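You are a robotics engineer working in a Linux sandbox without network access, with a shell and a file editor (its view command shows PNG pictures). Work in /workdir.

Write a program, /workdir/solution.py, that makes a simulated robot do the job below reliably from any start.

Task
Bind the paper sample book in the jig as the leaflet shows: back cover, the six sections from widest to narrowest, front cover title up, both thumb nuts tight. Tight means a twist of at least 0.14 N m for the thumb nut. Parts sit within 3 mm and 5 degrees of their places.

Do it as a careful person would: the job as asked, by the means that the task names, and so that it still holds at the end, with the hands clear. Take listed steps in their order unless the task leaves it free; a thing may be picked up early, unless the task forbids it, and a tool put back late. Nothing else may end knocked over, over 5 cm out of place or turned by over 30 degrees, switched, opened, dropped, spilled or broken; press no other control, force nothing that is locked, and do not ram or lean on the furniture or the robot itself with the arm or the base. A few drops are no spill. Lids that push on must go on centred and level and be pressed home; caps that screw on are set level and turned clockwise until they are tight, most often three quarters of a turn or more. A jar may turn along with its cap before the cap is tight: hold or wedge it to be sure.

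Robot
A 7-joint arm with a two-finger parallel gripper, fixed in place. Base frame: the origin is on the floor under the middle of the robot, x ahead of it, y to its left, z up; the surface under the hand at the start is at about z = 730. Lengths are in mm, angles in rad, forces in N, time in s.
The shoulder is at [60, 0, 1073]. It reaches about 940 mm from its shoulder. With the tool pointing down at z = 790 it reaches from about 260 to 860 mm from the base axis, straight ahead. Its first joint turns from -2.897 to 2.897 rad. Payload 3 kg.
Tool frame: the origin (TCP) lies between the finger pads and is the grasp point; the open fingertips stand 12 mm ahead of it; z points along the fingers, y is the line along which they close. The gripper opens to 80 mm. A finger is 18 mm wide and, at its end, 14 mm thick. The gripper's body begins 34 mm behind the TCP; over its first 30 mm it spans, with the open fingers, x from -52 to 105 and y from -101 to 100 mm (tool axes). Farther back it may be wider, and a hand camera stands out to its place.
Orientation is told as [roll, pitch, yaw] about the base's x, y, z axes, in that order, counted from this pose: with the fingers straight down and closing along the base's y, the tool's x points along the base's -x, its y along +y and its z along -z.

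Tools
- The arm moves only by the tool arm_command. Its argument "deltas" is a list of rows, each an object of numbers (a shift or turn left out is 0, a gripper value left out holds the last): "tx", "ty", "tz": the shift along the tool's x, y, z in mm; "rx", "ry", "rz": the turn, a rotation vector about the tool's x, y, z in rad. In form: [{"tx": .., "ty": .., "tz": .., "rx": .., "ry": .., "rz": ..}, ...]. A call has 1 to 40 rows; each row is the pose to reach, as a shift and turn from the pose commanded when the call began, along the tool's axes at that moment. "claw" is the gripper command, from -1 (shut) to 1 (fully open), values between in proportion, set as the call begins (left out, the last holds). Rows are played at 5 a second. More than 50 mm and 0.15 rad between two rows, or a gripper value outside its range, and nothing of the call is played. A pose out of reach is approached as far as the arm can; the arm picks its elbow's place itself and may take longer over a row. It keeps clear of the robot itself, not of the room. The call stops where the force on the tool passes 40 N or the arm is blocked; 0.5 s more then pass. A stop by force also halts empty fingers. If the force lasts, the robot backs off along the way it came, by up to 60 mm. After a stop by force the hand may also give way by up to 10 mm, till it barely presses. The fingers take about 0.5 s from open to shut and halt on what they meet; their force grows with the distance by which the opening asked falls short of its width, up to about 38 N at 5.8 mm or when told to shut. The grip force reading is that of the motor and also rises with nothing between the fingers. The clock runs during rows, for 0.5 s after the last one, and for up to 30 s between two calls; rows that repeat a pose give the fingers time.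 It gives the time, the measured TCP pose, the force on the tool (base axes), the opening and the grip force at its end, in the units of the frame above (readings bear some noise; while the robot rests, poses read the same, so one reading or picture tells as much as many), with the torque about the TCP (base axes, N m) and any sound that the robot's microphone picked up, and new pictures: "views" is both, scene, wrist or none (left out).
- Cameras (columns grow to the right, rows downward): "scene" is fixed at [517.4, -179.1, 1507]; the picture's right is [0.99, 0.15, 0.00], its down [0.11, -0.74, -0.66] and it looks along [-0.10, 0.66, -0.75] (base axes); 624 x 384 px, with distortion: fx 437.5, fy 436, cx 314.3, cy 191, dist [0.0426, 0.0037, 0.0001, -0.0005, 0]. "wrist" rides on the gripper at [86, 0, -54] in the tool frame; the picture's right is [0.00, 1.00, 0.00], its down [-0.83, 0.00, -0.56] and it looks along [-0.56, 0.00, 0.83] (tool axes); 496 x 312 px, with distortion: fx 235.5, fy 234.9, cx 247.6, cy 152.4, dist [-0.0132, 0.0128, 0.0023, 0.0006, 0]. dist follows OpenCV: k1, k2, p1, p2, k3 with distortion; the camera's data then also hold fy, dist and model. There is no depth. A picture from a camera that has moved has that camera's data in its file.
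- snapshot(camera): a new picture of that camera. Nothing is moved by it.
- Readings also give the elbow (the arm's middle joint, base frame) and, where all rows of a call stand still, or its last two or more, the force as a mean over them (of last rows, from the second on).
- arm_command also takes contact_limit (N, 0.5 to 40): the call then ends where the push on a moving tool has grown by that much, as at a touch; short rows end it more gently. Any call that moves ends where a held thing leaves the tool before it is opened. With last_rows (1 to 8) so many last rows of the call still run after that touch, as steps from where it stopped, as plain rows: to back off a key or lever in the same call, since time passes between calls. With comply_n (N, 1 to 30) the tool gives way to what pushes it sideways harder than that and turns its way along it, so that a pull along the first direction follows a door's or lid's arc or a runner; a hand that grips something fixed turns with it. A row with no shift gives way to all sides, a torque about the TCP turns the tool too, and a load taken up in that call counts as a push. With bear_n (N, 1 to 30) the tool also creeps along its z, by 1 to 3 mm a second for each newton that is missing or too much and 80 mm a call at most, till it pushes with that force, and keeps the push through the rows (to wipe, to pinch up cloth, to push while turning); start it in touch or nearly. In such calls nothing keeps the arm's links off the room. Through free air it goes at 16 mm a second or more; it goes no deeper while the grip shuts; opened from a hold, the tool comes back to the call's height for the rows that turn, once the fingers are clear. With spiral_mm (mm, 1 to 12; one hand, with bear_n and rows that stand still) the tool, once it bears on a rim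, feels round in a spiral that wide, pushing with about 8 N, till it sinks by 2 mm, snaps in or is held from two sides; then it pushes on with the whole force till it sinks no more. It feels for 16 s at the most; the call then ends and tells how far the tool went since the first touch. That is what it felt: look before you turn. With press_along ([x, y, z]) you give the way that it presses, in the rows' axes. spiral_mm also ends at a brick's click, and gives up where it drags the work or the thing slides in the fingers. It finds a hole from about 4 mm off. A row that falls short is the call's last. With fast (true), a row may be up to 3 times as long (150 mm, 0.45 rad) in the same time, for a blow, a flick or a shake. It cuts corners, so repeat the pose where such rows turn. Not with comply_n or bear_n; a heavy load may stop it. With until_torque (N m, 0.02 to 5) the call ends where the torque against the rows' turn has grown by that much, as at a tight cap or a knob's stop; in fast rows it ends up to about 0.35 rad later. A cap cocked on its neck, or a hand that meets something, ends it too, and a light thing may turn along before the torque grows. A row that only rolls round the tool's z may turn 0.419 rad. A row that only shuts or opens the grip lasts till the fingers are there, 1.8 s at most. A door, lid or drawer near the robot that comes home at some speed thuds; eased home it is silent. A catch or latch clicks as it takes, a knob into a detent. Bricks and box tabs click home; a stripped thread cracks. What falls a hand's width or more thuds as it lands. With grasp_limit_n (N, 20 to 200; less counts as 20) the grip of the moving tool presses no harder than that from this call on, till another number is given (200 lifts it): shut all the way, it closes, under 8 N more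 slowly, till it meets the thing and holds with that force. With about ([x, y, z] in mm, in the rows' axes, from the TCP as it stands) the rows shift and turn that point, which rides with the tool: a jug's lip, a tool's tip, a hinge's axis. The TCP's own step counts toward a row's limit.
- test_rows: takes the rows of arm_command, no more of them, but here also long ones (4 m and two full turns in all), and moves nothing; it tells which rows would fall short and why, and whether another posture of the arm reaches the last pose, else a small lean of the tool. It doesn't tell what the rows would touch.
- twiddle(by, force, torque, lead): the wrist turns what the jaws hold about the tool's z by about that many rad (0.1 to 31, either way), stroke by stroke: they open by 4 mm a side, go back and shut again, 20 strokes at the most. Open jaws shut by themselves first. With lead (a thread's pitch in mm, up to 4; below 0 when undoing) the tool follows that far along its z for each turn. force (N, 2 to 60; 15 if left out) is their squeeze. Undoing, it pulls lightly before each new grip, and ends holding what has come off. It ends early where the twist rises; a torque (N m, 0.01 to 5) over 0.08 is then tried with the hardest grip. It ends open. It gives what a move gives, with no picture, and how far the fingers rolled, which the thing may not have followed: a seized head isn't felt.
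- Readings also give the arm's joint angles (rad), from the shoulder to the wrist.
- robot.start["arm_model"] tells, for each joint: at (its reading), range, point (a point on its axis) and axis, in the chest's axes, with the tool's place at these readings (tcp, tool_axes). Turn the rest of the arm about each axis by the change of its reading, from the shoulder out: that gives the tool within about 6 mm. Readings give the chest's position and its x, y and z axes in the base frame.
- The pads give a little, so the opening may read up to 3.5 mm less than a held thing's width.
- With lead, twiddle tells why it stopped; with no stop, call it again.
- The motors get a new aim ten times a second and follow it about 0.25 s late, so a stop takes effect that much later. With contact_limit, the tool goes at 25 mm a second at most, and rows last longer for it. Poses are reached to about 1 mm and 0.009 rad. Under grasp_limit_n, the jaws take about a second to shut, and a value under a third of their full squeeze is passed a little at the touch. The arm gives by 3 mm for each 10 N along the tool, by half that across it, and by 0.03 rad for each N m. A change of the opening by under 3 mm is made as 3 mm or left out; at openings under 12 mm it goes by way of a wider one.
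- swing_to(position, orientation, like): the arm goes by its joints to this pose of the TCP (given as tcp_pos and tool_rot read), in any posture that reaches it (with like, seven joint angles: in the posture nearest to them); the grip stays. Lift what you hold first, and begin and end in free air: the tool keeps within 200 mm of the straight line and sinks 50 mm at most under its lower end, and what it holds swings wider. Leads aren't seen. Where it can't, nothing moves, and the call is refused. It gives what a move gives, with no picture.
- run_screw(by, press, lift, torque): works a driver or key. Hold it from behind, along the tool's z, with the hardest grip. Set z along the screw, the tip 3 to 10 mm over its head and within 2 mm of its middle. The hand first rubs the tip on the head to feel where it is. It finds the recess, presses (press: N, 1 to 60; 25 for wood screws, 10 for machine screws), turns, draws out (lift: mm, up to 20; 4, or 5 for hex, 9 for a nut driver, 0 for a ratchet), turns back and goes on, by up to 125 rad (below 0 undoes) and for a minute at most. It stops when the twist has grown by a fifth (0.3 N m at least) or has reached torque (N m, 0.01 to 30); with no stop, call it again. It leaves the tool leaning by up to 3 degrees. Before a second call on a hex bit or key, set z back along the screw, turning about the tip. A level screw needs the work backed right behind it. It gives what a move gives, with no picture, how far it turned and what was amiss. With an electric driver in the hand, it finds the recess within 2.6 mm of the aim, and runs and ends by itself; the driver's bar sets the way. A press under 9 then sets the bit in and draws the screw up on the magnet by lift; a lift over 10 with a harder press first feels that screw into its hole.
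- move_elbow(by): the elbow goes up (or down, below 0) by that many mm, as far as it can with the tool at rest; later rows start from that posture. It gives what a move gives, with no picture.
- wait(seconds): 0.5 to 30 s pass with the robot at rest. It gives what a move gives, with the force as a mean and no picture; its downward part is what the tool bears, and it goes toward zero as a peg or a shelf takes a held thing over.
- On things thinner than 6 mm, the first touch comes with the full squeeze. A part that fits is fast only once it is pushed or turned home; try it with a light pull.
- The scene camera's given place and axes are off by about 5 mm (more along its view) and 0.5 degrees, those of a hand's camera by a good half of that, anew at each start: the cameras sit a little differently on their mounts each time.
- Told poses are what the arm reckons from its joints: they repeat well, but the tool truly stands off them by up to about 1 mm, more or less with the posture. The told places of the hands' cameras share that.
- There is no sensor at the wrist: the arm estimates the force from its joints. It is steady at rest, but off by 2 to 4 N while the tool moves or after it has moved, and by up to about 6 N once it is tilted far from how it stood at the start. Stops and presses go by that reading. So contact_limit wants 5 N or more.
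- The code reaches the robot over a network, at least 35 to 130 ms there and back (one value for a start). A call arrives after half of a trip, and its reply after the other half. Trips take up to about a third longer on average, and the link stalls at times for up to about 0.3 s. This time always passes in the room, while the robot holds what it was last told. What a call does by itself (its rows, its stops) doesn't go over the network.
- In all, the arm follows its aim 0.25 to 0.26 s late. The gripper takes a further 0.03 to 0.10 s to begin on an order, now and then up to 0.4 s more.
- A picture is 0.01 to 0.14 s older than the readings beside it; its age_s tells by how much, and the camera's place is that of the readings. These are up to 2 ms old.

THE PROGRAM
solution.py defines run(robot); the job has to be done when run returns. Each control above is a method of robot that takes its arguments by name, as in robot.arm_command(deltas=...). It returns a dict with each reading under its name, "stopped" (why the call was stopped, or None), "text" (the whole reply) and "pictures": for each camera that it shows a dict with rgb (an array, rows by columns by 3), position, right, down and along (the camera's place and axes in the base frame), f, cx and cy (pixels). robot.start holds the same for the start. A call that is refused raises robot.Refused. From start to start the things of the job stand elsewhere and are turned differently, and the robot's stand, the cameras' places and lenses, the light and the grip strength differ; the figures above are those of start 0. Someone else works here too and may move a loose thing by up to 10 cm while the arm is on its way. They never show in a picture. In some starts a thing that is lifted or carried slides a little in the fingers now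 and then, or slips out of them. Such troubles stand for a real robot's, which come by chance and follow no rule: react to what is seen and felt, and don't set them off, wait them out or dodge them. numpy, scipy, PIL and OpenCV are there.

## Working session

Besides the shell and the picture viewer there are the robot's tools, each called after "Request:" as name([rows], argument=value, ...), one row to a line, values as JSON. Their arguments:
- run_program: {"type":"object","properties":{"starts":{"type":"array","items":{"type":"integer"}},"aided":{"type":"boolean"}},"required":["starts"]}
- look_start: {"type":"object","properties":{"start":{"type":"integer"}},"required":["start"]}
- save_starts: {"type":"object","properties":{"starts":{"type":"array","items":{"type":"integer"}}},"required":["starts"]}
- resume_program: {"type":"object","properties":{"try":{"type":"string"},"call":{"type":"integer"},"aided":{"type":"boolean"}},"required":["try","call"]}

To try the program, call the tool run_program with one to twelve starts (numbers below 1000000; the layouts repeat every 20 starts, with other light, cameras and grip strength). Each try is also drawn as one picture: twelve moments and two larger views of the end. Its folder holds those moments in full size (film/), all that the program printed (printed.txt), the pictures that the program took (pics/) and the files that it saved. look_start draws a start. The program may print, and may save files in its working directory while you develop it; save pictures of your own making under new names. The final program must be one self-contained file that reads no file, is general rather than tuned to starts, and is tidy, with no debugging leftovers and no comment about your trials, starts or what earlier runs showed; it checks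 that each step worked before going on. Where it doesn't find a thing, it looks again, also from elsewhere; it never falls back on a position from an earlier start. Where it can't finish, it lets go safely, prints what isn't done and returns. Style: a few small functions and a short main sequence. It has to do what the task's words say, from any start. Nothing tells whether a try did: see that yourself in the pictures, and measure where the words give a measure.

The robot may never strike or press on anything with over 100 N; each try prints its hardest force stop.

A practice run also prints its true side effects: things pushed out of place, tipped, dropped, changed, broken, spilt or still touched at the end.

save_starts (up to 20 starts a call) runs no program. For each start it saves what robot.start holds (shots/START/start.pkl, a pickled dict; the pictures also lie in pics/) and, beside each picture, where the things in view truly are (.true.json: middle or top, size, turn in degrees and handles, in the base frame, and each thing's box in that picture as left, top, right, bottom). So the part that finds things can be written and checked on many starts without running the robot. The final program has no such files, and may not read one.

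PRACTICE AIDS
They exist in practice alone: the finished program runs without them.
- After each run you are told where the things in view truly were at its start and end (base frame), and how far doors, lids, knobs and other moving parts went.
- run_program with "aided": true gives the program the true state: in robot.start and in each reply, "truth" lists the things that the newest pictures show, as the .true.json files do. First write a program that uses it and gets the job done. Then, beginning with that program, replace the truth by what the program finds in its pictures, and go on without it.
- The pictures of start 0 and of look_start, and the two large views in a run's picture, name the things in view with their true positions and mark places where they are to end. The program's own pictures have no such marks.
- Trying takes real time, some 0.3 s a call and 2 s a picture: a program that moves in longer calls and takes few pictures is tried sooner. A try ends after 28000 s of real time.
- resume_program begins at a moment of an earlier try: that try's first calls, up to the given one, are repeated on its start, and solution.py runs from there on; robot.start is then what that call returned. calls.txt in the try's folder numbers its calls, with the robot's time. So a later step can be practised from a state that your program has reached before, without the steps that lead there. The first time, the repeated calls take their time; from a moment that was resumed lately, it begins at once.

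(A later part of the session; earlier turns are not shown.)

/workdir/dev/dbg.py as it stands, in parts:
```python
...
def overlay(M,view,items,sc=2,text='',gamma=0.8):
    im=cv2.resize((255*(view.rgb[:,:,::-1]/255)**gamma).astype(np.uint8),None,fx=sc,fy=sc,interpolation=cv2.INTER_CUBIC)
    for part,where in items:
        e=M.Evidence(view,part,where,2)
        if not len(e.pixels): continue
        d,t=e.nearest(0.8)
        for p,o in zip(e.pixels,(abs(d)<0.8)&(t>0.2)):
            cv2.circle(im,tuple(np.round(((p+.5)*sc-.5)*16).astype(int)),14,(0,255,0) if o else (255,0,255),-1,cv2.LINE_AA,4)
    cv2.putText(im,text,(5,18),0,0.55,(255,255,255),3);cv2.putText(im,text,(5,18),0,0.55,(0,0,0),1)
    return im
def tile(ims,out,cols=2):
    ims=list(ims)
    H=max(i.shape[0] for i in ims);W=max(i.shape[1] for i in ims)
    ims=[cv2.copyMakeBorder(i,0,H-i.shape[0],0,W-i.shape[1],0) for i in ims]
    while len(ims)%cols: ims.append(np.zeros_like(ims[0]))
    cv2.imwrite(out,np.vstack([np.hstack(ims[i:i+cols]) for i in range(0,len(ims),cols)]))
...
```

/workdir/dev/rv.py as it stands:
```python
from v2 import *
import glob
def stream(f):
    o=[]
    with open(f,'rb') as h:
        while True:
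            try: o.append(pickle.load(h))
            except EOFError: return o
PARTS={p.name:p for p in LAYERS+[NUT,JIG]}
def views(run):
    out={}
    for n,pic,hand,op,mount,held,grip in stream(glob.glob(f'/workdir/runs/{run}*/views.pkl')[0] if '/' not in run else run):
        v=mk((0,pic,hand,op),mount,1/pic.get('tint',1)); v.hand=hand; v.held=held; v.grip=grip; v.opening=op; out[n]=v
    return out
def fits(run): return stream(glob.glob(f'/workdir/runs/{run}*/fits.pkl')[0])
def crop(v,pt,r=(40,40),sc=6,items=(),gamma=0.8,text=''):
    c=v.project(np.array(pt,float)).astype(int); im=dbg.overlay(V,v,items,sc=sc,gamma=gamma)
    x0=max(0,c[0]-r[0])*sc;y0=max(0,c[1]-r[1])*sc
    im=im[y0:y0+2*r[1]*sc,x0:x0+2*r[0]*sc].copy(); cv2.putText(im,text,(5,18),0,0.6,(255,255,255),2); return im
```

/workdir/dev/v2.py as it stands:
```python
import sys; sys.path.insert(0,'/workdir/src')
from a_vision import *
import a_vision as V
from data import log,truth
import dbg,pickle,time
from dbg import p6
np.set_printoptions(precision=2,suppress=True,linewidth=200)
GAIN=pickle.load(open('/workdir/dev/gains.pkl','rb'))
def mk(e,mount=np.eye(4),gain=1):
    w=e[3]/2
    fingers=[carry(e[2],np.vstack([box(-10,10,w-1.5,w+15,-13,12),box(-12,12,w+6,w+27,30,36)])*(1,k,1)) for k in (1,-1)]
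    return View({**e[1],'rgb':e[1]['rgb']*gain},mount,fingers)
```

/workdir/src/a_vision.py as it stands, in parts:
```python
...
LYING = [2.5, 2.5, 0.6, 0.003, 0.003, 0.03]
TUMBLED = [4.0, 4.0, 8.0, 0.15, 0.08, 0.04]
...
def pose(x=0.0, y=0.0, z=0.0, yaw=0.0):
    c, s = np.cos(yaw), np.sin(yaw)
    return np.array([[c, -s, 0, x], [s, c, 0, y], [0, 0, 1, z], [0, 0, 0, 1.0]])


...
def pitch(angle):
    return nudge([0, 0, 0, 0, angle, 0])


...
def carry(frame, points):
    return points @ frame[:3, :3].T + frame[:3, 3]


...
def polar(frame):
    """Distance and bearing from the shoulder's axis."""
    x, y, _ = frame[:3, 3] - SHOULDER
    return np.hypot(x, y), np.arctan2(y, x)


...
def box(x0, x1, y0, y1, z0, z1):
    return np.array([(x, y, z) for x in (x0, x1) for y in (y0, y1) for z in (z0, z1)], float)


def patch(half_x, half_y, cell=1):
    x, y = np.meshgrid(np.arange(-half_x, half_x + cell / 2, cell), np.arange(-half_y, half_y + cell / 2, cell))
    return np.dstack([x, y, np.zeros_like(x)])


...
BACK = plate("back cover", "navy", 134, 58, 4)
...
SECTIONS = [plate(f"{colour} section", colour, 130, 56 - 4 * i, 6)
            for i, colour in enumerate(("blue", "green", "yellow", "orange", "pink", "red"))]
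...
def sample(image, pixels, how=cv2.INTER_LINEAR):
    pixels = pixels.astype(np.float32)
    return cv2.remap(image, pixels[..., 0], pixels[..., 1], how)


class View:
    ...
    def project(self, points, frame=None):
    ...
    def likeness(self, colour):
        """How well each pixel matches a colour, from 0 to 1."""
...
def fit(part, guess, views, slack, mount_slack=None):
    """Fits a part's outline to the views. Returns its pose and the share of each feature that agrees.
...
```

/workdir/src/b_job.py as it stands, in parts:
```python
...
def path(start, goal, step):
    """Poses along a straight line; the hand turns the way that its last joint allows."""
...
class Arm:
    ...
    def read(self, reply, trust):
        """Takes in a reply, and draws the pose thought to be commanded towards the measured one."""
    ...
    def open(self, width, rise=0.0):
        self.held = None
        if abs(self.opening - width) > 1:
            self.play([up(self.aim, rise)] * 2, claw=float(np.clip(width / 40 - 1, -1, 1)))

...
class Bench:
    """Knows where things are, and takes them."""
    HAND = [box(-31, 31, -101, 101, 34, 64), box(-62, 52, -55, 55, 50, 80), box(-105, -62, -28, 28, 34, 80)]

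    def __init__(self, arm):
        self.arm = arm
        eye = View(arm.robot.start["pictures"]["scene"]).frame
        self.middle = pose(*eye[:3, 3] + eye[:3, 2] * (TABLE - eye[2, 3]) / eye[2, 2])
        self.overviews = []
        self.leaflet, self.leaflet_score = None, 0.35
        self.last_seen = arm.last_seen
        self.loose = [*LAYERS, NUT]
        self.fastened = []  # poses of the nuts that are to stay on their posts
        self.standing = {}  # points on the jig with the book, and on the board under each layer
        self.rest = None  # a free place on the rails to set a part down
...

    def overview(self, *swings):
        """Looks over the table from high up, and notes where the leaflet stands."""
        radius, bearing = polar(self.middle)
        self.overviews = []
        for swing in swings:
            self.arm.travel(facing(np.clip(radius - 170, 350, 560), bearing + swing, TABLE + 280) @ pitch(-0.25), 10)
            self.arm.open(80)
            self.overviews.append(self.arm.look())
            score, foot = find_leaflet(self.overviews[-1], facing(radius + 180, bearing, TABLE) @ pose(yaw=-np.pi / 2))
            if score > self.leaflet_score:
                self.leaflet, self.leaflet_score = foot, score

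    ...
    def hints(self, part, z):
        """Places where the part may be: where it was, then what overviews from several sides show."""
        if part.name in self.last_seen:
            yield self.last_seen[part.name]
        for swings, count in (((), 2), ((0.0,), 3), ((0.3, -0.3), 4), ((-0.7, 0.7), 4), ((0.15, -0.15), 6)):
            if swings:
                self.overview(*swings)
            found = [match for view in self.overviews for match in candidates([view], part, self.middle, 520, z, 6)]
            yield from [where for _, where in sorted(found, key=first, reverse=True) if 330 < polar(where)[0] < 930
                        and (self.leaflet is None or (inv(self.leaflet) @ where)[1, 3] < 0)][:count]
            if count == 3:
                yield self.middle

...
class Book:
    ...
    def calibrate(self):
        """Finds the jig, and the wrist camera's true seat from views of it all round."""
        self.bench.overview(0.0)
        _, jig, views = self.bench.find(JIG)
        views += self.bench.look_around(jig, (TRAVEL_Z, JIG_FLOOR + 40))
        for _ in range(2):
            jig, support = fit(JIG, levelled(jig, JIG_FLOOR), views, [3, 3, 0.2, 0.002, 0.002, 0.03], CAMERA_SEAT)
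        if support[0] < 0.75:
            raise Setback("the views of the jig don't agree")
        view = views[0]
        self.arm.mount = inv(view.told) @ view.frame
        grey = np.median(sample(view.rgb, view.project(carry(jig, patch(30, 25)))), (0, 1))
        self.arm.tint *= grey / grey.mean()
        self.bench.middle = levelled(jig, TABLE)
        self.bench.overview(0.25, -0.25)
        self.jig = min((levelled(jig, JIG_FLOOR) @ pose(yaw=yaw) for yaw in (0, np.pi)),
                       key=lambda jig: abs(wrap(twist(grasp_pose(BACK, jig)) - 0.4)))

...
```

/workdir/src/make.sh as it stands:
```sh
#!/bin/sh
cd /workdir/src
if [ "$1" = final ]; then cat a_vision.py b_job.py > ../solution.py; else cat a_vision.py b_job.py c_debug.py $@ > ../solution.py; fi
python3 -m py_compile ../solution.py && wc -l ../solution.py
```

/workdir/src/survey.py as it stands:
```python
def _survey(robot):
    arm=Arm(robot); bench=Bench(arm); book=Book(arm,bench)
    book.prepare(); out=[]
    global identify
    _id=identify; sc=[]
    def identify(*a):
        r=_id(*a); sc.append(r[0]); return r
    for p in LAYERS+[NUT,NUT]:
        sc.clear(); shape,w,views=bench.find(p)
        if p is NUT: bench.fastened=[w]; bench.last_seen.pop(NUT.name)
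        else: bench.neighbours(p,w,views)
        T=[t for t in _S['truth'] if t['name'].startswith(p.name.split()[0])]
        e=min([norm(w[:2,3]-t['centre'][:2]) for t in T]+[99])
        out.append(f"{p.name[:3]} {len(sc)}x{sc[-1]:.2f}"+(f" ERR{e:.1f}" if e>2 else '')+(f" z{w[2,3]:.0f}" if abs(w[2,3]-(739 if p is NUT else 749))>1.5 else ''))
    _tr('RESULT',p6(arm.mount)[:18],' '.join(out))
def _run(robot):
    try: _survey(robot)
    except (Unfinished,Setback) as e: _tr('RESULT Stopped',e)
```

Request:
run_program(starts=[47,101,102,103,104,105,106,108,109,110,111,112], aided=true)

```text
start 47: the program ran to its end; ended at 187 s after 88 calls; force stops 0; side effects: none; picture: runs/017_start47/film.png
truly, at the start (base frame, mm): binding jig middle [495.0, 537.0, 739.0], turned -45.0 degrees; back cover middle [251.0, 623.0, 775.0], turned -37.0 degrees; blue paper section middle [693.0, 391.0, 752.0], turned -49.0 degrees; green paper section middle [391.0, 812.0, 752.0], turned -37.0 degrees; yellow paper section middle [302.0, 691.0, 752.0], turned -37.0 degrees; orange paper section middle [583.0, 295.0, 752.0], turned -49.0 degrees; pink paper section middle [754.0, 443.0, 752.0], turned -49.0 degrees; red paper section middle [346.0, 751.0, 752.0], turned -37.0 degrees; front cover middle [636.0, 341.0, 751.0], turned -49.0 degrees; thumb nut middle [386.0, 643.0, 745.0], turned -37.0 degrees; thumb nut middle [590.0, 428.0, 745.0], turned -49.0 degrees; right paper board middle [655.0, 384.0, 739.0], turned -49.0 degrees
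truly, at the end (base frame, mm): binding jig middle [495.0, 537.0, 739.0], turned -45.0 degrees; back cover middle [251.0, 623.0, 775.0], turned -37.0 degrees; green paper section middle [391.0, 812.0, 752.0], turned -37.0 degrees; yellow paper section middle [302.0, 691.0, 752.0], turned -37.0 degrees; orange paper section middle [583.0, 295.0, 752.0], turned -49.0 degrees; red paper section middle [346.0, 751.0, 752.0], turned -37.0 degrees; front cover middle [636.0, 341.0, 751.0], turned -49.0 degrees; thumb nut middle [386.0, 643.0, 745.0], turned -37.0 degrees; left paper board middle [336.0, 704.0, 739.0], turned -37.0 degrees; sample book leaflet middle [696.0, 739.0, 863.0], turned -45.0 degrees; right paper board middle [655.0, 384.0, 739.0], turned -49.0 degrees

start 101: the program ran to its end; ended at 178 s after 109 calls; force stops 0; side effects: none; picture: runs/017_start101/film.png
truly, at the start (base frame, mm): binding jig middle [402.0, 579.0, 739.0], turned 50.0 degrees; back cover middle [125.0, 661.0, 775.0], turned -52.0 degrees; blue paper section middle [590.0, 387.0, 752.0], turned -50.0 degrees; green paper section middle [311.0, 805.0, 752.0], turned -52.0 degrees; yellow paper section middle [192.0, 713.0, 752.0], turned -52.0 degrees; orange paper section middle [479.0, 293.0, 752.0], turned -50.0 degrees; pink paper section middle [651.0, 439.0, 752.0], turned -50.0 degrees; red paper section middle [251.0, 758.0, 752.0], turned -52.0 degrees; front cover middle [532.0, 338.0, 751.0], turned -50.0 degrees; thumb nut middle [260.0, 644.0, 745.0], turned -52.0 degrees; thumb nut middle [487.0, 425.0, 745.0], turned -50.0 degrees
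truly, at the end (base frame, mm): binding jig middle [457.0, 594.0, 739.0], turned 54.0 degrees; back cover middle [125.0, 661.0, 775.0], turned -52.0 degrees; blue paper section middle [590.0, 387.0, 752.0], turned -50.0 degrees; green paper section middle [311.0, 805.0, 752.0], turned -52.0 degrees; yellow paper section middle [192.0, 713.0, 752.0], turned -52.0 degrees; orange paper section middle [479.0, 293.0, 752.0], turned -50.0 degrees; pink paper section middle [651.0, 439.0, 752.0], turned -50.0 degrees; red paper section middle [251.0, 758.0, 752.0], turned -52.0 degrees; front cover middle [532.0, 338.0, 751.0], turned -50.0 degrees; thumb nut middle [260.0, 644.0, 745.0], turned -52.0 degrees; thumb nut middle [487.0, 425.0, 745.0], turned -50.0 degrees; right paper board middle [551.0, 380.0, 739.0], turned -50.0 degrees; sample book leaflet middle [635.0, 723.0, 863.0], turned -44.0 degrees
Setback: the views of the jig don't agree

start 102: the program ran to its end; ended at 128 s after 79 calls; force stops 0; side effects: none; picture: runs/017_start102/film.png
truly, at the start (base frame, mm): binding jig middle [495.0, 537.0, 739.0], turned -45.0 degrees; back cover middle [226.0, 655.0, 775.0], turned -54.0 degrees; blue paper section middle [692.0, 362.0, 752.0], turned -50.0 degrees; green paper section middle [417.0, 792.0, 752.0], turned -54.0 degrees; yellow paper section middle [295.0, 704.0, 752.0], turned -54.0 degrees; orange paper section middle [580.0, 268.0, 752.0], turned -50.0 degrees; pink paper section middle [754.0, 413.0, 752.0], turned -50.0 degrees; red paper section middle [355.0, 747.0, 752.0], turned -54.0 degrees; front cover middle [634.0, 313.0, 751.0], turned -50.0 degrees; thumb nut middle [373.0, 633.0, 745.0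], turned -85.0 degrees; thumb nut middle [589.0, 401.0, 745.0], turned -50.0 degrees; right paper board middle [654.0, 356.0, 739.0], turned -50.0 degrees
truly, at the end (base frame, mm): binding jig middle [495.0, 537.0, 739.0], turned -45.0 degrees; back cover middle [226.0, 655.0, 775.0], turned -54.0 degrees; blue paper section middle [692.0, 362.0, 752.0], turned -50.0 degrees; green paper section middle [417.0, 792.0, 752.0], turned -54.0 degrees; yellow paper section middle [295.0, 704.0, 752.0], turned -54.0 degrees; orange paper section middle [580.0, 268.0, 752.0], turned -50.0 degrees; pink paper section middle [754.0, 413.0, 752.0], turned -50.0 degrees; red paper section middle [355.0, 747.0, 752.0], turned -54.0 degrees; front cover middle [634.0, 313.0, 751.0], turned -50.0 degrees; thumb nut middle [373.0, 633.0, 745.0], turned -85.0 degrees; thumb nut middle [589.0, 401.0, 745.0], turned -50.0 degrees; left paper board middle [332.0, 706.0, 739.0], turned -54.0 degrees; sample book leaflet middle [696.0, 739.0, 863.0], turned -45.0 degrees; right paper board middle [654.0, 356.0, 739.0], turned -50.0 degrees

start 103: the program ran to its end; ended at 125 s after 80 calls; force stops 0; side effects: none; picture: runs/017_start103/film.png
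truly, at the start (base frame, mm): binding jig middle [438.0, 438.0, 739.0], turned 50.0 degrees; back cover middle [181.0, 554.0, 775.0], turned -37.0 degrees; blue paper section middle [641.0, 290.0, 752.0], turned -43.0 degrees; green paper section middle [324.0, 741.0, 752.0], turned -37.0 degrees; yellow paper section middle [233.0, 622.0, 752.0], turned -37.0 degrees; orange paper section middle [541.0, 183.0, 752.0], turned -43.0 degrees; pink paper section middle [695.0, 349.0, 752.0], turned -43.0 degrees; red paper section middle [278.0, 680.0, 752.0], turned -37.0 degrees; front cover middle [589.0, 234.0, 751.0], turned -43.0 degrees; thumb nut middle [316.0, 572.0, 745.0], turned -37.0 degrees; thumb nut middle [534.0, 316.0, 745.0], turned -43.0 degrees; right paper board middle [603.0, 279.0, 739.0], turned -43.0 degrees; sample book leaflet middle [626.0, 668.0, 863.0], turned -45.0 degrees
truly, at the end (base frame, mm): binding jig middle [438.0, 438.0, 739.0], turned 50.0 degrees; back cover middle [181.0, 554.0, 775.0], turned -37.0 degrees; green paper section middle [324.0, 741.0, 752.0], turned -37.0 degrees; yellow paper section middle [233.0, 622.0, 752.0], turned -37.0 degrees; orange paper section middle [541.0, 183.0, 752.0], turned -43.0 degrees; pink paper section middle [695.0, 349.0, 752.0], turned -43.0 degrees; red paper section middle [278.0, 680.0, 752.0], turned -37.0 degrees; front cover middle [589.0, 234.0, 751.0], turned -43.0 degrees; thumb nut middle [316.0, 572.0, 745.0], turned -37.0 degrees; left paper board middle [268.0, 634.0, 739.0], turned -37.0 degrees; sample book leaflet middle [626.0, 668.0, 863.0], turned -45.0 degrees

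start 104: the program ran to its end; ended at 131 s after 80 calls; force stops 0; side effects: none; picture: runs/017_start104/film.png
truly, at the start (base frame, mm): binding jig middle [318.0, 573.0, 739.0], turned -45.0 degrees; back cover middle [65.0, 665.0, 775.0], turned -43.0 degrees; blue paper section middle [516.0, 416.0, 752.0], turned -50.0 degrees; green paper section middle [226.0, 836.0, 752.0], turned -43.0 degrees; yellow paper section middle [123.0, 727.0, 752.0], turned -43.0 degrees; orange paper section middle [404.0, 322.0, 752.0], turned -50.0 degrees; pink paper section middle [577.0, 467.0, 752.0], turned -50.0 degrees; red paper section middle [174.0, 781.0, 752.0], turned -43.0 degrees; front cover middle [458.0, 367.0, 751.0], turned -50.0 degrees; thumb nut middle [200.0, 669.0, 745.0], turned -43.0 degrees; thumb nut middle [413.0, 454.0, 745.0], turned -50.0 degrees
truly, at the end (base frame, mm): binding jig middle [318.0, 573.0, 739.0], turned -45.0 degrees; back cover middle [65.0, 665.0, 775.0], turned -43.0 degrees; blue paper section middle [516.0, 416.0, 752.0], turned -50.0 degrees; green paper section middle [226.0, 836.0, 752.0], turned -43.0 degrees; yellow paper section middle [123.0, 727.0, 752.0], turned -43.0 degrees; orange paper section middle [404.0, 322.0, 752.0], turned -50.0 degrees; pink paper section middle [577.0, 467.0, 752.0], turned -50.0 degrees; red paper section middle [174.0, 781.0, 752.0], turned -43.0 degrees; front cover middle [458.0, 367.0, 751.0], turned -50.0 degrees; thumb nut middle [200.0, 669.0, 745.0], turned -43.0 degrees; thumb nut middle [413.0, 454.0, 745.0], turned -50.0 degrees; left paper board middle [159.0, 736.0, 739.0], turned -43.0 degrees; sample book leaflet middle [500.0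, 774.0, 863.0], turned -45.0 degrees; right paper board middle [477.0, 409.0, 739.0], turned -50.0 degrees

start 105: the program ran to its end; ended at 125 s after 80 calls; force stops 0; side effects: none; picture: runs/017_start105/film.png
truly, at the start (base frame, mm): binding jig middle [391.0, 528.0, 739.0], turned -32.0 degrees; back cover middle [131.0, 600.0, 775.0], turned -45.0 degrees; blue paper section middle [579.0, 335.0, 752.0], turned -38.0 degrees; green paper section middle [296.0, 767.0, 752.0], turned -45.0 degrees; yellow paper section middle [190.0, 661.0, 752.0], turned -45.0 degrees; orange paper section middle [488.0, 221.0, 752.0], turned -38.0 degrees; pink paper section middle [628.0, 398.0, 752.0], turned -38.0 degrees; red paper section middle [243.0, 713.0, 752.0], turned -45.0 degrees; front cover middle [532.0, 276.0, 751.0], turned -38.0 degrees; thumb nut middle [266.0, 601.0, 745.0], turned -45.0 degrees; thumb nut middle [470.0, 352.0, 745.0], turned -38.0 degrees; right paper board middle [542.0, 321.0, 739.0], turned -38.0 degrees
truly, at the end (base frame, mm): binding jig middle [391.0, 528.0, 739.0], turned -32.0 degrees; back cover middle [131.0, 600.0, 775.0], turned -45.0 degrees; blue paper section middle [579.0, 335.0, 752.0], turned -38.0 degrees; green paper section middle [296.0, 767.0, 752.0], turned -45.0 degrees; yellow paper section middle [190.0, 661.0, 752.0], turned -45.0 degrees; orange paper section middle [488.0, 221.0, 752.0], turned -38.0 degrees; pink paper section middle [628.0, 398.0, 752.0], turned -38.0 degrees; red paper section middle [243.0, 713.0, 752.0], turned -45.0 degrees; front cover middle [532.0, 276.0, 751.0], turned -38.0 degrees; thumb nut middle [266.0, 601.0, 745.0], turned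 -45.0 degrees; left paper board middle [227.0, 668.0, 739.0], turned -45.0 degrees; sample book leaflet middle [590.0, 703.0, 863.0], turned -45.0 degrees; right paper board middle [542.0, 321.0, 739.0], turned -38.0 degrees

start 106: the program ran to its end; ended at 130 s after 76 calls; force stops 0; side effects: none; picture: runs/017_start106/film.png
truly, at the start (base frame, mm): binding jig middle [570.0, 105.0, 739.0], turned 36.0 degrees; back cover middle [453.0, 392.0, 775.0], turned -92.0 degrees; blue paper section middle [599.0, -156.0, 752.0], turned -103.0 degrees; green paper section middle [687.0, 382.0, 752.0], turned -92.0 degrees; yellow paper section middle [538.0, 388.0, 752.0], turned -92.0 degrees; orange paper section middle [457.0, -124.0, 752.0], turned -103.0 degrees; pink paper section middle [677.0, -174.0, 752.0], turned -103.0 degrees; red paper section middle [612.0, 385.0, 752.0], turned -92.0 degrees; front cover middle [525.0, -139.0, 751.0], turned -103.0 degrees; thumb nut middle [544.0, 292.0, 745.0], turned -92.0 degrees; thumb nut middle [567.0, -50.0, 745.0], turned -103.0 degrees; right paper board middle [570.0, -129.0, 739.0], turned -103.0 degrees
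truly, at the end (base frame, mm): binding jig middle [570.0, 105.0, 739.0], turned 36.0 degrees; back cover middle [453.0, 392.0, 775.0], turned -92.0 degrees; blue paper section middle [599.0, -156.0, 752.0], turned -103.0 degrees; green paper section middle [687.0, 382.0, 752.0], turned -92.0 degrees; yellow paper section middle [538.0, 388.0, 752.0], turned -92.0 degrees; pink paper section middle [677.0, -174.0, 752.0], turned -103.0 degrees; red paper section middle [612.0, 385.0, 752.0], turned -92.0 degrees; front cover middle [525.0, -139.0, 751.0], turned -103.0 degrees; thumb nut middle [544.0, 292.0, 745.0], turned -92.0 degrees; left paper board middle [568.0, 367.0, 739.0], turned -92.0 degrees; sample book leaflet middle [863.0, 139.0, 863.0], turned -89.0 degrees

start 108: the program ran to its end; ended at 136 s after 80 calls; force stops 0; side effects: none; picture: runs/017_start108/film.png
truly, at the start (base frame, mm): binding jig middle [424.0, 467.0, 739.0], turned -45.0 degrees; back cover middle [176.0, 563.0, 775.0], turned -41.0 degrees; blue paper section middle [652.0, 286.0, 752.0], turned -31.0 degrees; green paper section middle [331.0, 740.0, 752.0], turned -41.0 degrees; yellow paper section middle [232.0, 627.0, 752.0], turned -41.0 degrees; orange paper section middle [576.0, 162.0, 752.0], turned -31.0 degrees; pink paper section middle [693.0, 355.0, 752.0], turned -31.0 degrees; red paper section middle [281.0, 682.0, 752.0], turned -41.0 degrees; front cover middle [612.0, 221.0, 751.0], turned -31.0 degrees; thumb nut middle [311.0, 572.0, 745.0], turned -41.0 degrees; thumb nut middle [542.0, 290.0, 745.0], turned -31.0 degrees; right paper board middle [617.0, 268.0, 739.0], turned -31.0 degrees
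truly, at the end (base frame, mm): binding jig middle [424.0, 467.0, 739.0], turned -45.0 degrees; back cover middle [176.0, 563.0, 775.0], turned -41.0 degrees; green paper section middle [331.0, 740.0, 752.0], turned -41.0 degrees; yellow paper section middle [232.0, 627.0, 752.0], turned -41.0 degrees; red paper section middle [281.0, 682.0, 752.0], turned -41.0 degrees; thumb nut middle [311.0, 572.0, 745.0], turned -41.0 degrees; thumb nut middle [542.0, 290.0, 745.0], turned -31.0 degrees; left paper board middle [267.0, 637.0, 739.0], turned -41.0 degrees; sample book leaflet middle [608.0, 681.0, 863.0], turned -46.0 degrees

start 109: the program ran to its end; ended at 125 s after 79 calls; force stops 0; side effects: none; picture: runs/017_start109/film.png
truly, at the start (base frame, mm): binding jig middle [354.0, 608.0, 739.0], turned -45.0 degrees; back cover middle [89.0, 702.0, 775.0], turned -53.0 degrees; blue paper section middle [580.0, 426.0, 752.0], turned -32.0 degrees; green paper section middle [276.0, 845.0, 752.0], turned -53.0 degrees; yellow paper section middle [157.0, 754.0, 752.0], turned -53.0 degrees; orange paper section middle [501.0, 302.0, 752.0], turned -32.0 degrees; pink paper section middle [623.0, 493.0, 752.0], turned -32.0 degrees; red paper section middle [216.0, 799.0, 752.0], turned -53.0 degrees; front cover middle [539.0, 362.0, 751.0], turned -32.0 degrees; thumb nut middle [223.0, 684.0, 745.0], turned -53.0 degrees; thumb nut middle [470.0, 432.0, 745.0], turned -32.0 degrees; right paper board middle [545.0, 408.0, 739.0], turned -32.0 degrees
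truly, at the end (base frame, mm): binding jig middle [354.0, 608.0, 739.0], turned -45.0 degrees; back cover middle [89.0, 702.0, 775.0], turned -53.0 degrees; blue paper section middle [580.0, 426.0, 752.0], turned -32.0 degrees; green paper section middle [276.0, 845.0, 752.0], turned -53.0 degrees; yellow paper section middle [157.0, 754.0, 752.0], turned -53.0 degrees; orange paper section middle [501.0, 302.0, 752.0], turned -32.0 degrees; pink paper section middle [623.0, 493.0, 752.0], turned -32.0 degrees; red paper section middle [216.0, 799.0, 752.0], turned -53.0 degrees; front cover middle [539.0, 362.0, 751.0], turned -32.0 degrees; thumb nut middle [223.0, 684.0, 745.0], turned -53.0 degrees; thumb nut middle [470.0, 432.0, 745.0], turned -32.0 degrees; left paper board middle [193.0, 757.0, 739.0], turned -53.0 degrees

start 110: the program ran to its end; ended at 124 s after 77 calls; force stops 0; side effects: none; picture: runs/017_start110/film.png
truly, at the start (base frame, mm): binding jig middle [573.0, -402.0, 739.0], turned 121.0 degrees; back cover middle [641.0, -157.0, 775.0], turned -136.0 degrees; blue paper section middle [386.0, -623.0, 752.0], turned -144.0 degrees; green paper section middle [804.0, -327.0, 752.0], turned -136.0 degrees; yellow paper section middle [700.0, -218.0, 752.0], turned -136.0 degrees; orange paper section middle [301.0, -504.0, 752.0], turned -144.0 degrees; pink paper section middle [432.0, -688.0, 752.0], turned -144.0 degrees; red paper section middle [751.0, -272.0, 752.0], turned -136.0 degrees; front cover middle [342.0, -561.0, 751.0], turned -144.0 degrees; thumb nut middle [638.0, -293.0, 745.0], turned -136.0 degrees; thumb nut middle [433.0, -523.0, 745.0], turned -144.0 degrees; left paper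 board middle [707.0, -255.0, 739.0], turned -136.0 degrees
truly, at the end (base frame, mm): binding jig middle [573.0, -402.0, 739.0], turned 121.0 degrees; back cover middle [641.0, -157.0, 775.0], turned -136.0 degrees; green paper section middle [804.0, -327.0, 752.0], turned -136.0 degrees; yellow paper section middle [700.0, -218.0, 752.0], turned -136.0 degrees; orange paper section middle [301.0, -504.0, 752.0], turned -144.0 degrees; pink paper section middle [432.0, -688.0, 752.0], turned -144.0 degrees; red paper section middle [751.0, -272.0, 752.0], turned -136.0 degrees; front cover middle [342.0, -561.0, 751.0], turned -144.0 degrees; thumb nut middle [638.0, -293.0, 745.0], turned -136.0 degrees; left paper board middle [707.0, -255.0, 739.0], turned -136.0 degrees; sample book leaflet middle [739.0, -626.0, 863.0], turned -135.0 degrees; right paper board middle [382.0, -583.0, 739.0], turned -144.0 degrees

start 111: the program ran to its end; ended at 130 s after 79 calls; force stops 0; side effects: none; picture: runs/017_start111/film.png
truly, at the start (base frame, mm): binding jig middle [389.0, 573.0, 739.0], turned -45.0 degrees; back cover middle [123.0, 660.0, 775.0], turned -36.0 degrees; blue paper section middle [615.0, 380.0, 752.0], turned -54.0 degrees; green paper section middle [262.0, 850.0, 752.0], turned -36.0 degrees; yellow paper section middle [173.0, 729.0, 752.0], turned -36.0 degrees; orange paper section middle [498.0, 294.0, 752.0], turned -54.0 degrees; pink paper section middle [680.0, 428.0, 752.0], turned -54.0 degrees; red paper section middle [217.0, 788.0, 752.0], turned -36.0 degrees; front cover middle [554.0, 335.0, 751.0], turned -54.0 degrees; thumb nut middle [258.0, 681.0, 745.0], turned -36.0 degrees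; thumb nut middle [515.0, 425.0, 745.0], turned -54.0 degrees; right paper board middle [576.0, 376.0, 739.0], turned -54.0 degrees
truly, at the end (base frame, mm): binding jig middle [389.0, 573.0, 739.0], turned -45.0 degrees; back cover middle [123.0, 660.0, 775.0], turned -36.0 degrees; green paper section middle [262.0, 850.0, 752.0], turned -36.0 degrees; yellow paper section middle [173.0, 729.0, 752.0], turned -36.0 degrees; red paper section middle [217.0, 788.0, 752.0], turned -36.0 degrees; thumb nut middle [258.0, 681.0, 745.0], turned -36.0 degrees; left paper board middle [208.0, 742.0, 739.0], turned -36.0 degrees; sample book leaflet middle [596.0, 768.0, 863.0], turned -44.0 degrees

start 112: the program ran to its end; ended at 185 s after 97 calls; force stops 0; side effects: none; picture: runs/017_start112/film.png
truly, at the start (base frame, mm): binding jig middle [354.0, 467.0, 739.0], turned -45.0 degrees; back cover middle [99.0, 561.0, 775.0], turned -43.0 degrees; blue paper section middle [535.0, 307.0, 752.0], turned -47.0 degrees; green paper section middle [260.0, 732.0, 752.0], turned -43.0 degrees; yellow paper section middle [157.0, 623.0, 752.0], turned -43.0 degrees; orange paper section middle [428.0, 208.0, 752.0], turned -47.0 degrees; pink paper section middle [594.0, 361.0, 752.0], turned -47.0 degrees; red paper section middle [208.0, 677.0, 752.0], turned -43.0 degrees; front cover middle [479.0, 256.0, 751.0], turned -47.0 degrees; thumb nut middle [234.0, 565.0, 745.0], turned -43.0 degrees; thumb nut middle [430.0, 341.0, 745.0], turned -47.0 degrees; right paper board middle [497.0, 299.0, 739.0], turned -47.0 degrees
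truly, at the end (base frame, mm): binding jig middle [354.0, 467.0, 739.0], turned -45.0 degrees; back cover middle [99.0, 561.0, 775.0], turned -43.0 degrees; blue paper section middle [535.0, 307.0, 752.0], turned -47.0 degrees; green paper section middle [260.0, 732.0, 752.0], turned -43.0 degrees; yellow paper section middle [157.0, 623.0, 752.0], turned -43.0 degrees; orange paper section middle [428.0, 208.0, 752.0], turned -47.0 degrees; red paper section middle [208.0, 677.0, 752.0], turned -43.0 degrees; front cover middle [479.0, 256.0, 751.0], turned -47.0 degrees; thumb nut middle [234.0, 565.0, 745.0], turned -43.0 degrees; thumb nut middle [430.0, 341.0, 745.0], turned -47.0 degrees; left paper board middle [193.0, 632.0, 739.0], turned -43.0 degrees; right paper board middle [497.0, 299.0, 739.0], turned -47.0 degrees; sample book leaflet middle [588.0, 633.0, 863.0], turned -45.0 degrees
```

```bash
cd /workdir/runs; for d in 017_*; do echo -n "${d#017_start} "; grep -h RESULT $d/trace.txt | sed 's/.*RESULT//'; done; grep -h "fit jig" 017_*/trace.txt | awk '{print $NF}' | tr '\n' ' '
```

```text
101  Stopped the orange section can't be found
102  [2.33 1.87 -3.51 r bac 1x0.90 blu 1x0.99 gre 1x0.96 yel 1x0.90 ora 1x0.98 pin 1x0.96 red 1x0.96 fro 1x0.95 thu 1x0.98 thu 2x0.99
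103  [-3.09 0.71 -2.71  bac 1x0.81 blu 1x0.88 gre 1x0.88 yel 1x0.86 ora 1x0.83 pin 1x0.84 red 1x0.90 fro 1x0.92 thu 1x0.96 thu 2x1.00
104  [-2.05 -0.89 1.24  bac 1x0.72 blu 1x0.85 gre 1x0.88 yel 1x0.83 ora 1x0.92 pin 1x0.86 red 1x0.84 fro 1x0.91 thu 1x0.96 thu 2x0.98
105  [0.11 -2.24 2.10 r bac 1x0.83 blu 1x0.98 gre 1x0.97 yel 1x0.86 ora 1x0.92 pin 1x0.96 red 1x0.91 fro 1x0.94 thu 1x0.97 thu 2x1.00
106  [2.05 0.63 3.42 r0 bac 1x0.73 blu 1x0.87 gre 1x0.84 yel 1x0.86 ora 1x0.83 pin 1x0.78 red 1x0.81 fro 1x0.82 thu 1x0.93 thu 1x0.99
108  [-0.66 0.98 -2.93  bac 1x0.74 blu 1x0.85 gre 1x0.86 yel 1x0.84 ora 1x0.86 pin 1x0.81 z751 red 1x0.88 fro 1x0.93 thu 1x0.96 thu 2x1.00
109  [-0.71 4.53 -4.28  bac 1x0.87 blu 1x0.96 gre 1x0.92 yel 1x0.90 ora 1x0.94 pin 1x0.94 red 1x0.89 fro 1x0.97 thu 1x1.00 thu 2x1.00
110  [1.67 0.05 -2.13 r bac 1x0.87 blu 1x0.99 gre 1x0.98 yel 1x0.90 ora 1x0.99 pin 1x0.97 red 1x0.96 fro 1x0.92 thu 1x0.95 thu 1x0.99
111  [3.48 2.05 2.70 r- bac 1x0.86 blu 1x0.99 gre 1x0.99 yel 1x0.88 ora 1x0.98 pin 1x0.98 red 1x0.94 fro 1x0.92 thu 1x0.99 thu 2x1.00
112  [0.91 -0.73 1.02 r bac 1x0.86 blu 1x0.98 gre 1x0.94 yel 1x0.89 ora 1x0.75 pin 1x0.96 red 1x0.91 fro 3x0.92 thu 1x0.99 thu 2x1.00
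47  [-0.80 0.85 -6.12  bac 1x0.82 blu 1x0.97 gre 1x0.99 yel 1x0.94 ora 1x0.94 pin 1x0.94 red 1x0.93 fro 1x0.92 thu 2x0.82 thu 2x0.98
[0.21] [0.25] [0.92] [0.92] [0.95] [0.95] [0.97] [0.97] [0.96] [0.96] [0.99] [0.99] [0.95] [0.95] [0.93] [0.93] [0.98] [0.98] [0.99] [0.99] [0.96] [0.96] [0.98] [0.98] [0.87] [0.87] 
```

```bash
cd /workdir/dev; grep -vE "  fit " ../runs/017_start101/trace.txt | cut -c1-120 | awk '/find orange/{f=1} f' | head -20;  grep -vE "  fit " ../runs/017_start112/trace.txt | cut -c1-120 | awk '/find front/{f=1} f' | head -16; cat > /tmp/o1.py <<'E'
import sys; sys.path.insert(0,'/workdir/dev')
from rv import *
def tpose(t,part): return pose(*t['centre'][:2],t['foot_top_z'][0],np.radians(t['yaw']))
ims=[]
for run in ('017_start101','017_start112','017_start104'):
    vs=views(run); best=None
    for n,v in vs.items():
        for t in v.picture['truth'] or []:
            if t['name'].startswith('orange'):
                px=v.project(np.array(t['centre'])); d=norm(px-(248,130))+v.hand[2,3]
                if best is None or d<best[0]: best=d,n,t
    _,n,t=best; v=vs[n]; print(run,n,v.picture['tint'])
    hsv=cv2.cvtColor(v.rgb/255,cv2.COLOR_RGB2HSV)
    px=v.project(carry(tpose(t,None),patch(50,8,10)+(0,0,6)))
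    print(np.percentile(sample(hsv,px).reshape(-1,3),[5,50,95],axis=0).T, sample(v.likeness('orange'),px).mean())
    ims+=[dbg.overlay(V,v,[],sc=1,gamma=1,text=f'{run} {n}'),cv2.cvtColor((v.likeness('orange')*255).astype(np.uint8),cv2.COLOR_GRAY2BGR)]
dbg.tile(ims,'/workdir/v/o1.png',2)
E
python3 /tmp/o1.py
```

```text
[82 123s 6.5m] find orange section
[82 123s 6.6m] overview 0.0
[84 131s 6.9m]   -> overview 0.0 [562.38 645.60 730.00 r0.00 p0.00 y-43.85]
[88 135s 7.1m]   recognise orange section   2 0.60 False
[88 135s 7.1m]   recognise orange section  tumbled 2 0.60 False
[88 135s 7.1m] look_around
[96 150s 7.7m]   recognise orange section   6 0.60 False
[96 150s 7.7m]   recognise orange section  tumbled 6 0.60 False
[96 150s 7.7m] overview 0.3 -0.3
[97 152s 7.8m] ELBOW [0.595, 0.852, 0.476, 1.529, -0.469, 0.874, -2.887] -> [0.674, 0.824, 0.377, 1.536, -0.368, 0.852, 
[101 160s 8.2m]   -> overview 0.3 -0.3 [562.38 645.60 730.00 r0.00 p0.00 y-43.85]
[101 160s 8.2m] overview -0.7 0.7
[105 170s 8.6m]   -> overview -0.7 0.7 [562.38 645.60 730.00 r0.00 p0.00 y-43.85]
[105 170s 8.7m] overview 0.1 -0.1
[109 178s 9.0m]   -> overview 0.1 -0.1 [562.38 645.60 730.00 r0.00 p0.00 y-43.85]
[109 178s 9.0m] RESULT Stopped the orange section can't be found
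[64 111s 6.5m] find front cover
[68 119s 6.8m]   recognise front cover   2 0.60 False
[68 119s 6.9m]   recognise front cover  tumbled 2 0.60 False
[68 119s 6.9m] look_around
[73 132s 7.4m] ELBOW [0.888, 0.48, 0.51, 2.187, -0.442, 0.572, 0.304] -> [1.103, 0.436, 0.302, 2.199, -0.255, 0.538, 0.1
[76 137s 7.6m] ELBOW [0.803, 0.487, 0.607, 2.217, -0.518, 0.576, -1.192] -> [0.958, 0.443, 0.456, 2.227, -0.379, 0.543, 
[78 140s 7.8m]   recognise front cover   6 0.60 False
[78 140s 8.0m]   recognise front cover  tumbled 6 0.60 False
[79 158s 8.6m] ELBOW [0.637, 0.52, 0.742, 2.243, -0.641, 0.595, -2.705] -> [1.044, 0.403, 0.351, 2.271, -0.279, 0.504, -
[83 166s 9.0m]   recognise front cover   2 0.92 [478.82 255.34 748.83 r-0.01 p0.07 y-47.66]
[83 166s 9.0m]   -> find front cover  [478.82 255.34 748.83 r-0.01 p0.07 y-47.66]
[83 166s 9.0m]   recognise blue section   2 0.99 [535.07 306.73 748.85 r-0.04 p0.04 y-47.75]
[83 166s 9.0m]   recognise orange section   2 0.92 [427.03 208.06 748.90 r0.02 p0.09 y-47.57]
[83 166s 9.0m]   recognise pink section   2 0.97 [593.77 360.32 749.21 r-0.03 p0.02 y-47.84]
[83 166s 9.0m]   recognise thumb nut 0  2 0.99 [430.23 341.14 739.37 r0.00 p-0.00 y-0.01]
[83 166s 9.0m] find thumb nut
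017_start101 74 [1.   1.01 0.99]
[[ 0.    0.   29.74]
 [ 0.    0.    0.84]
 [ 0.    0.    0.73]] 0.27272728
017_start112 83 [1.05 1.   0.95]
[[20.64 24.23 30.27]
 [ 0.78  0.83  0.89]
 [ 0.37  0.59  0.92]] 0.93939394
017_start104 66 [1.04 1.01 0.95]
[[22.7  31.28 32.73]
 [ 0.72  0.8   0.93]
 [ 0.33  0.81  0.86]] 0.9614868
```

View /workdir/v/o1.png

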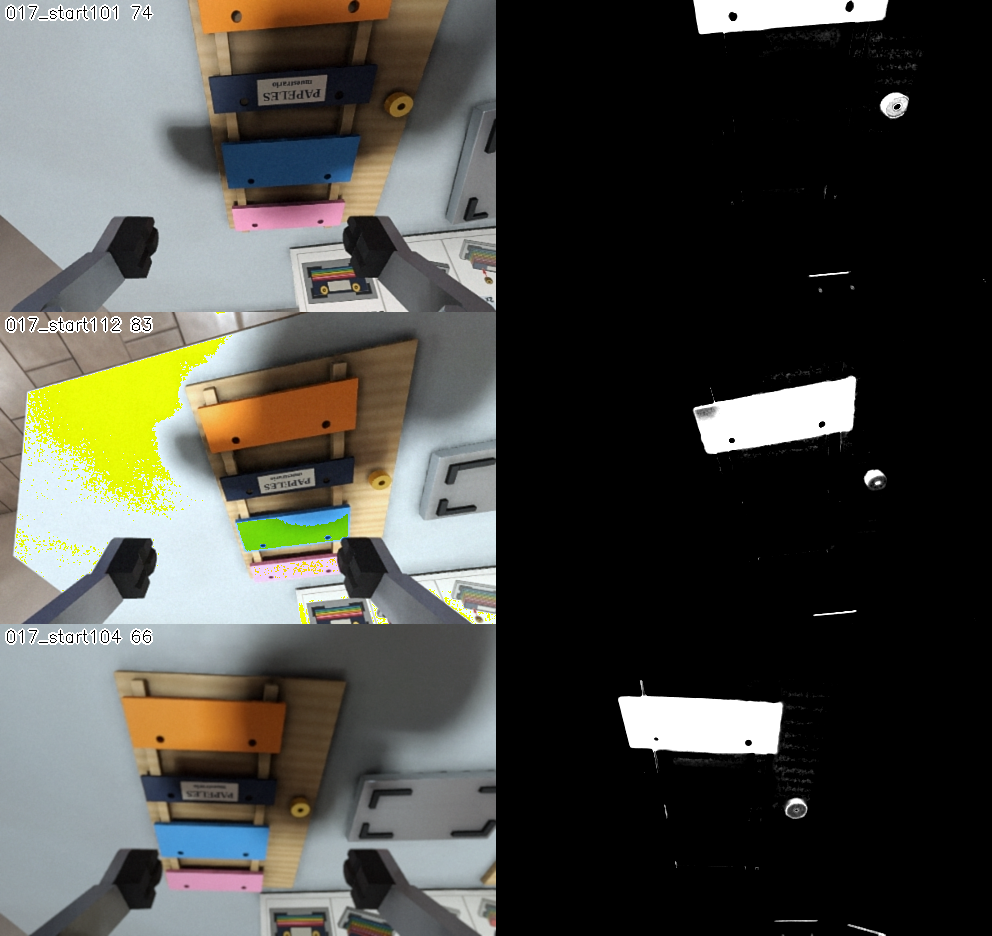

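```bash
cd /workdir/dev; sed -i 's|(255\*(view.rgb\[:,:,::-1\]/255)\*\*gamma)|(255*np.clip(view.rgb[:,:,::-1]/255,0,1)**gamma)|' dbg.py; cat > /tmp/o2.py <<'E'
import sys; sys.path.insert(0,'/workdir/dev')
from rv import *
ims=[]
for run in ('017_start101','017_start112'):
    vs=views(run)
    for n,v in vs.items():
        if v.hand[2,3]>990 and len(ims)<(9 if '101' in run else 12) and (n>30 or '112' in run): ims.append(dbg.overlay(V,v,[],sc=1,gamma=1,text=f'{run} {n} r{polar(v.hand)[0]:.0f}'))
dbg.tile(ims,'/workdir/v/o2.png',3)
E
python3 /tmp/o2.py
```

```text
(no output)
```

View /workdir/v/o2.png

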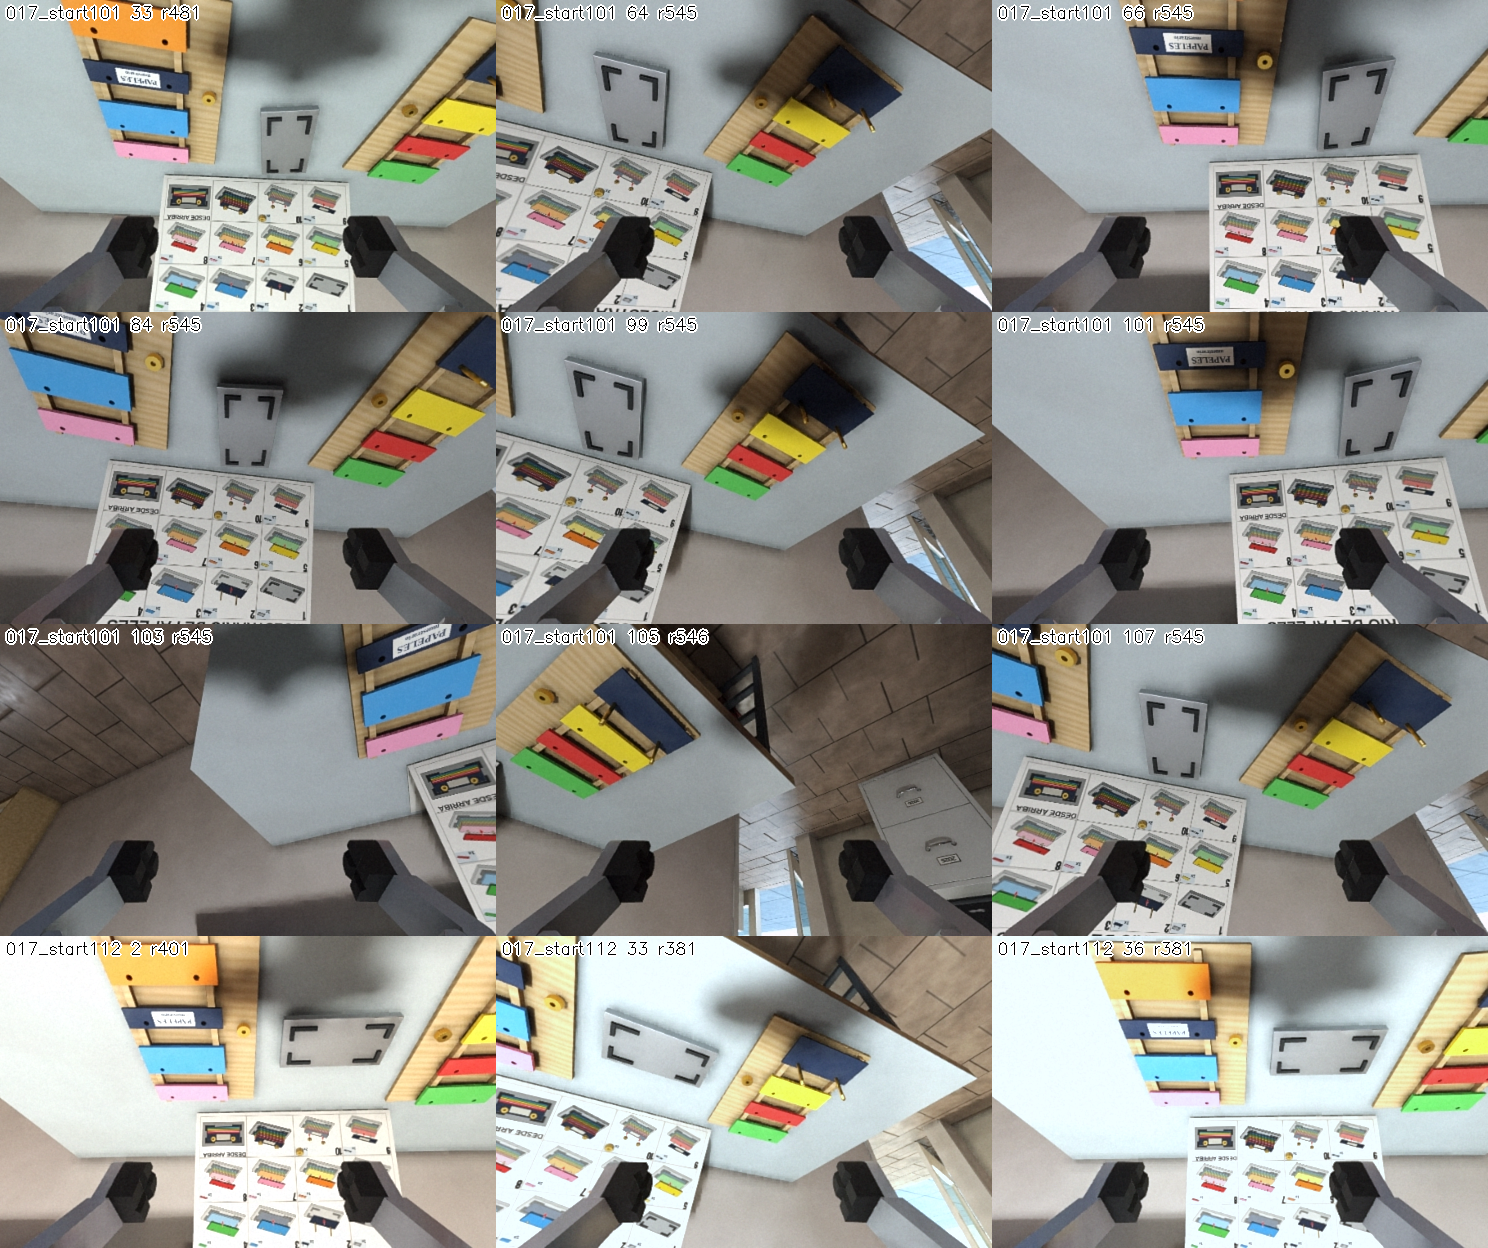

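```bash
cd /workdir/src; python3 - <<'E'
b=open('b_job.py').read()
def sub(s,old,new):
    assert s.count(old)==1,(s.count(old),old)
    return s.replace(old,new)
b=sub(b,'''    def overview(self, *swings):
        """Looks over the table from high up, and notes where the leaflet stands."""
''','''    def overview(self, swings, dip):
        """Looks over the table from high up, the more steeply the larger the dip, and notes where the leaflet stands."""
''')
b=sub(b,"TABLE + 280) @ pitch(-0.25), 10)","TABLE + 280) @ pitch(dip), 10)")
b=sub(b,'''        for swings, count in (((), 2), ((0.0,), 3), ((0.3, -0.3), 4), ((-0.7, 0.7), 4), ((0.15, -0.15), 6)):
            if swings:
                self.overview(*swings)
''','''        for swings, dip, count in self.SEARCH:
            if swings:
                self.overview(swings, dip)
''')
b=sub(b,"if 330 < polar(where)[0] < 930","if 280 < polar(where)[0] < 930")
b=sub(b,'''box(-105, -62, -28, 28, 34, 80)]
''','''box(-105, -62, -28, 28, 34, 80)]
    # rounds of overviews: their swings round the shoulder, their dip, and how many of their matches to visit
    SEARCH = [((), 0, 2), ((0,), 0.1, 3), ((0.3, -0.3), 0.3, 4), ((-0.15, 0.15), -0.25, 4), ((0.7, -0.7), 0.1, 4),
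              ((-0.4, 0, 0.4), 0.1, 8)]
''')
b=sub(b,"self.bench.overview(0.0)","self.bench.overview([0], -0.25)")
b=sub(b,"        self.bench.overview(0.25, -0.25)\n","        self.bench.overview([0], -0.25)\n        self.bench.overview([0.3, -0.3], 0.1)\n")
open('b_job.py','w').write(b)
E
./make.sh survey.py; cd ../dev; cat > /tmp/b1.py <<'E'
import sys; sys.path.insert(0,'/workdir/dev')
from rv import *
ims=[]
for run in ('017_start104','017_start106','017_start108'):
    vs=views(run); L=[l for l in open(f'/workdir/runs/{run}/trace.txt') if '-> find back' in l or '-> find pink' in l]
    for l,part in zip(L,(BACK,SECTIONS[4])):
        n=int(l[1:].split()[0]); x=l.split('[')[2].strip(']\n').split(); w=pose(*map(float,x[:3]),np.radians(float(x[5][1:])))
        two=[vs[k] for k in vs if k<=n][-2:]
        w,s=fit(part,w,two,LYING); w2,s2=fit(part,w,two,TUMBLED); print(run,part.name,p6(w),s,p6(w2),s2)
        ims.append(crop(two[0],w[:3,3],(85,50),3,[(part,w)],text=run))
dbg.tile(ims,'/workdir/v/b1.png',2)
E
python3 /tmp/b1.py
```

```text
1257 ../solution.py
017_start104 back cover [65.07 665.94 748.52 r-0.05 p0.09 y-42.93] [0.77 0.67] [65.07 666.10 748.27 r-0.23 p0.28 y-42.77] [0.77 0.63]
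017_start104 pink section [577.83 468.46 748.18 r-0.03 p-0.00 y-49.55] [0.79 0.97] [577.44 468.21 750.03 r-10.86 p-0.27 y-49.79] [0.69 0.94]
017_start106 back cover [452.62 391.64 748.42 r-0.06 p0.01 y-92.11] [0.8  0.66] [452.64 391.77 748.20 r-0.46 p-0.01 y-92.02] [0.8  0.65]
017_start106 pink section [677.29 -173.70 748.48 r-0.05 p-0.05 y-102.61] [0.65 0.95] [677.36 -173.68 749.48 r-9.15 p-0.62 y-102.90] [0.66 0.89]
017_start108 back cover [175.95 562.30 748.79 r-0.05 p0.11 y-41.36] [0.8 0.7] [176.06 562.52 748.47 r-0.46 p0.51 y-41.04] [0.79 0.67]
017_start108 pink section [692.13 353.88 749.79 r-0.02 p0.17 y-31.28] [0.66 1.  ] [692.39 353.68 751.14 r-10.91 p0.71 y-30.85] [0.79 0.98]
```

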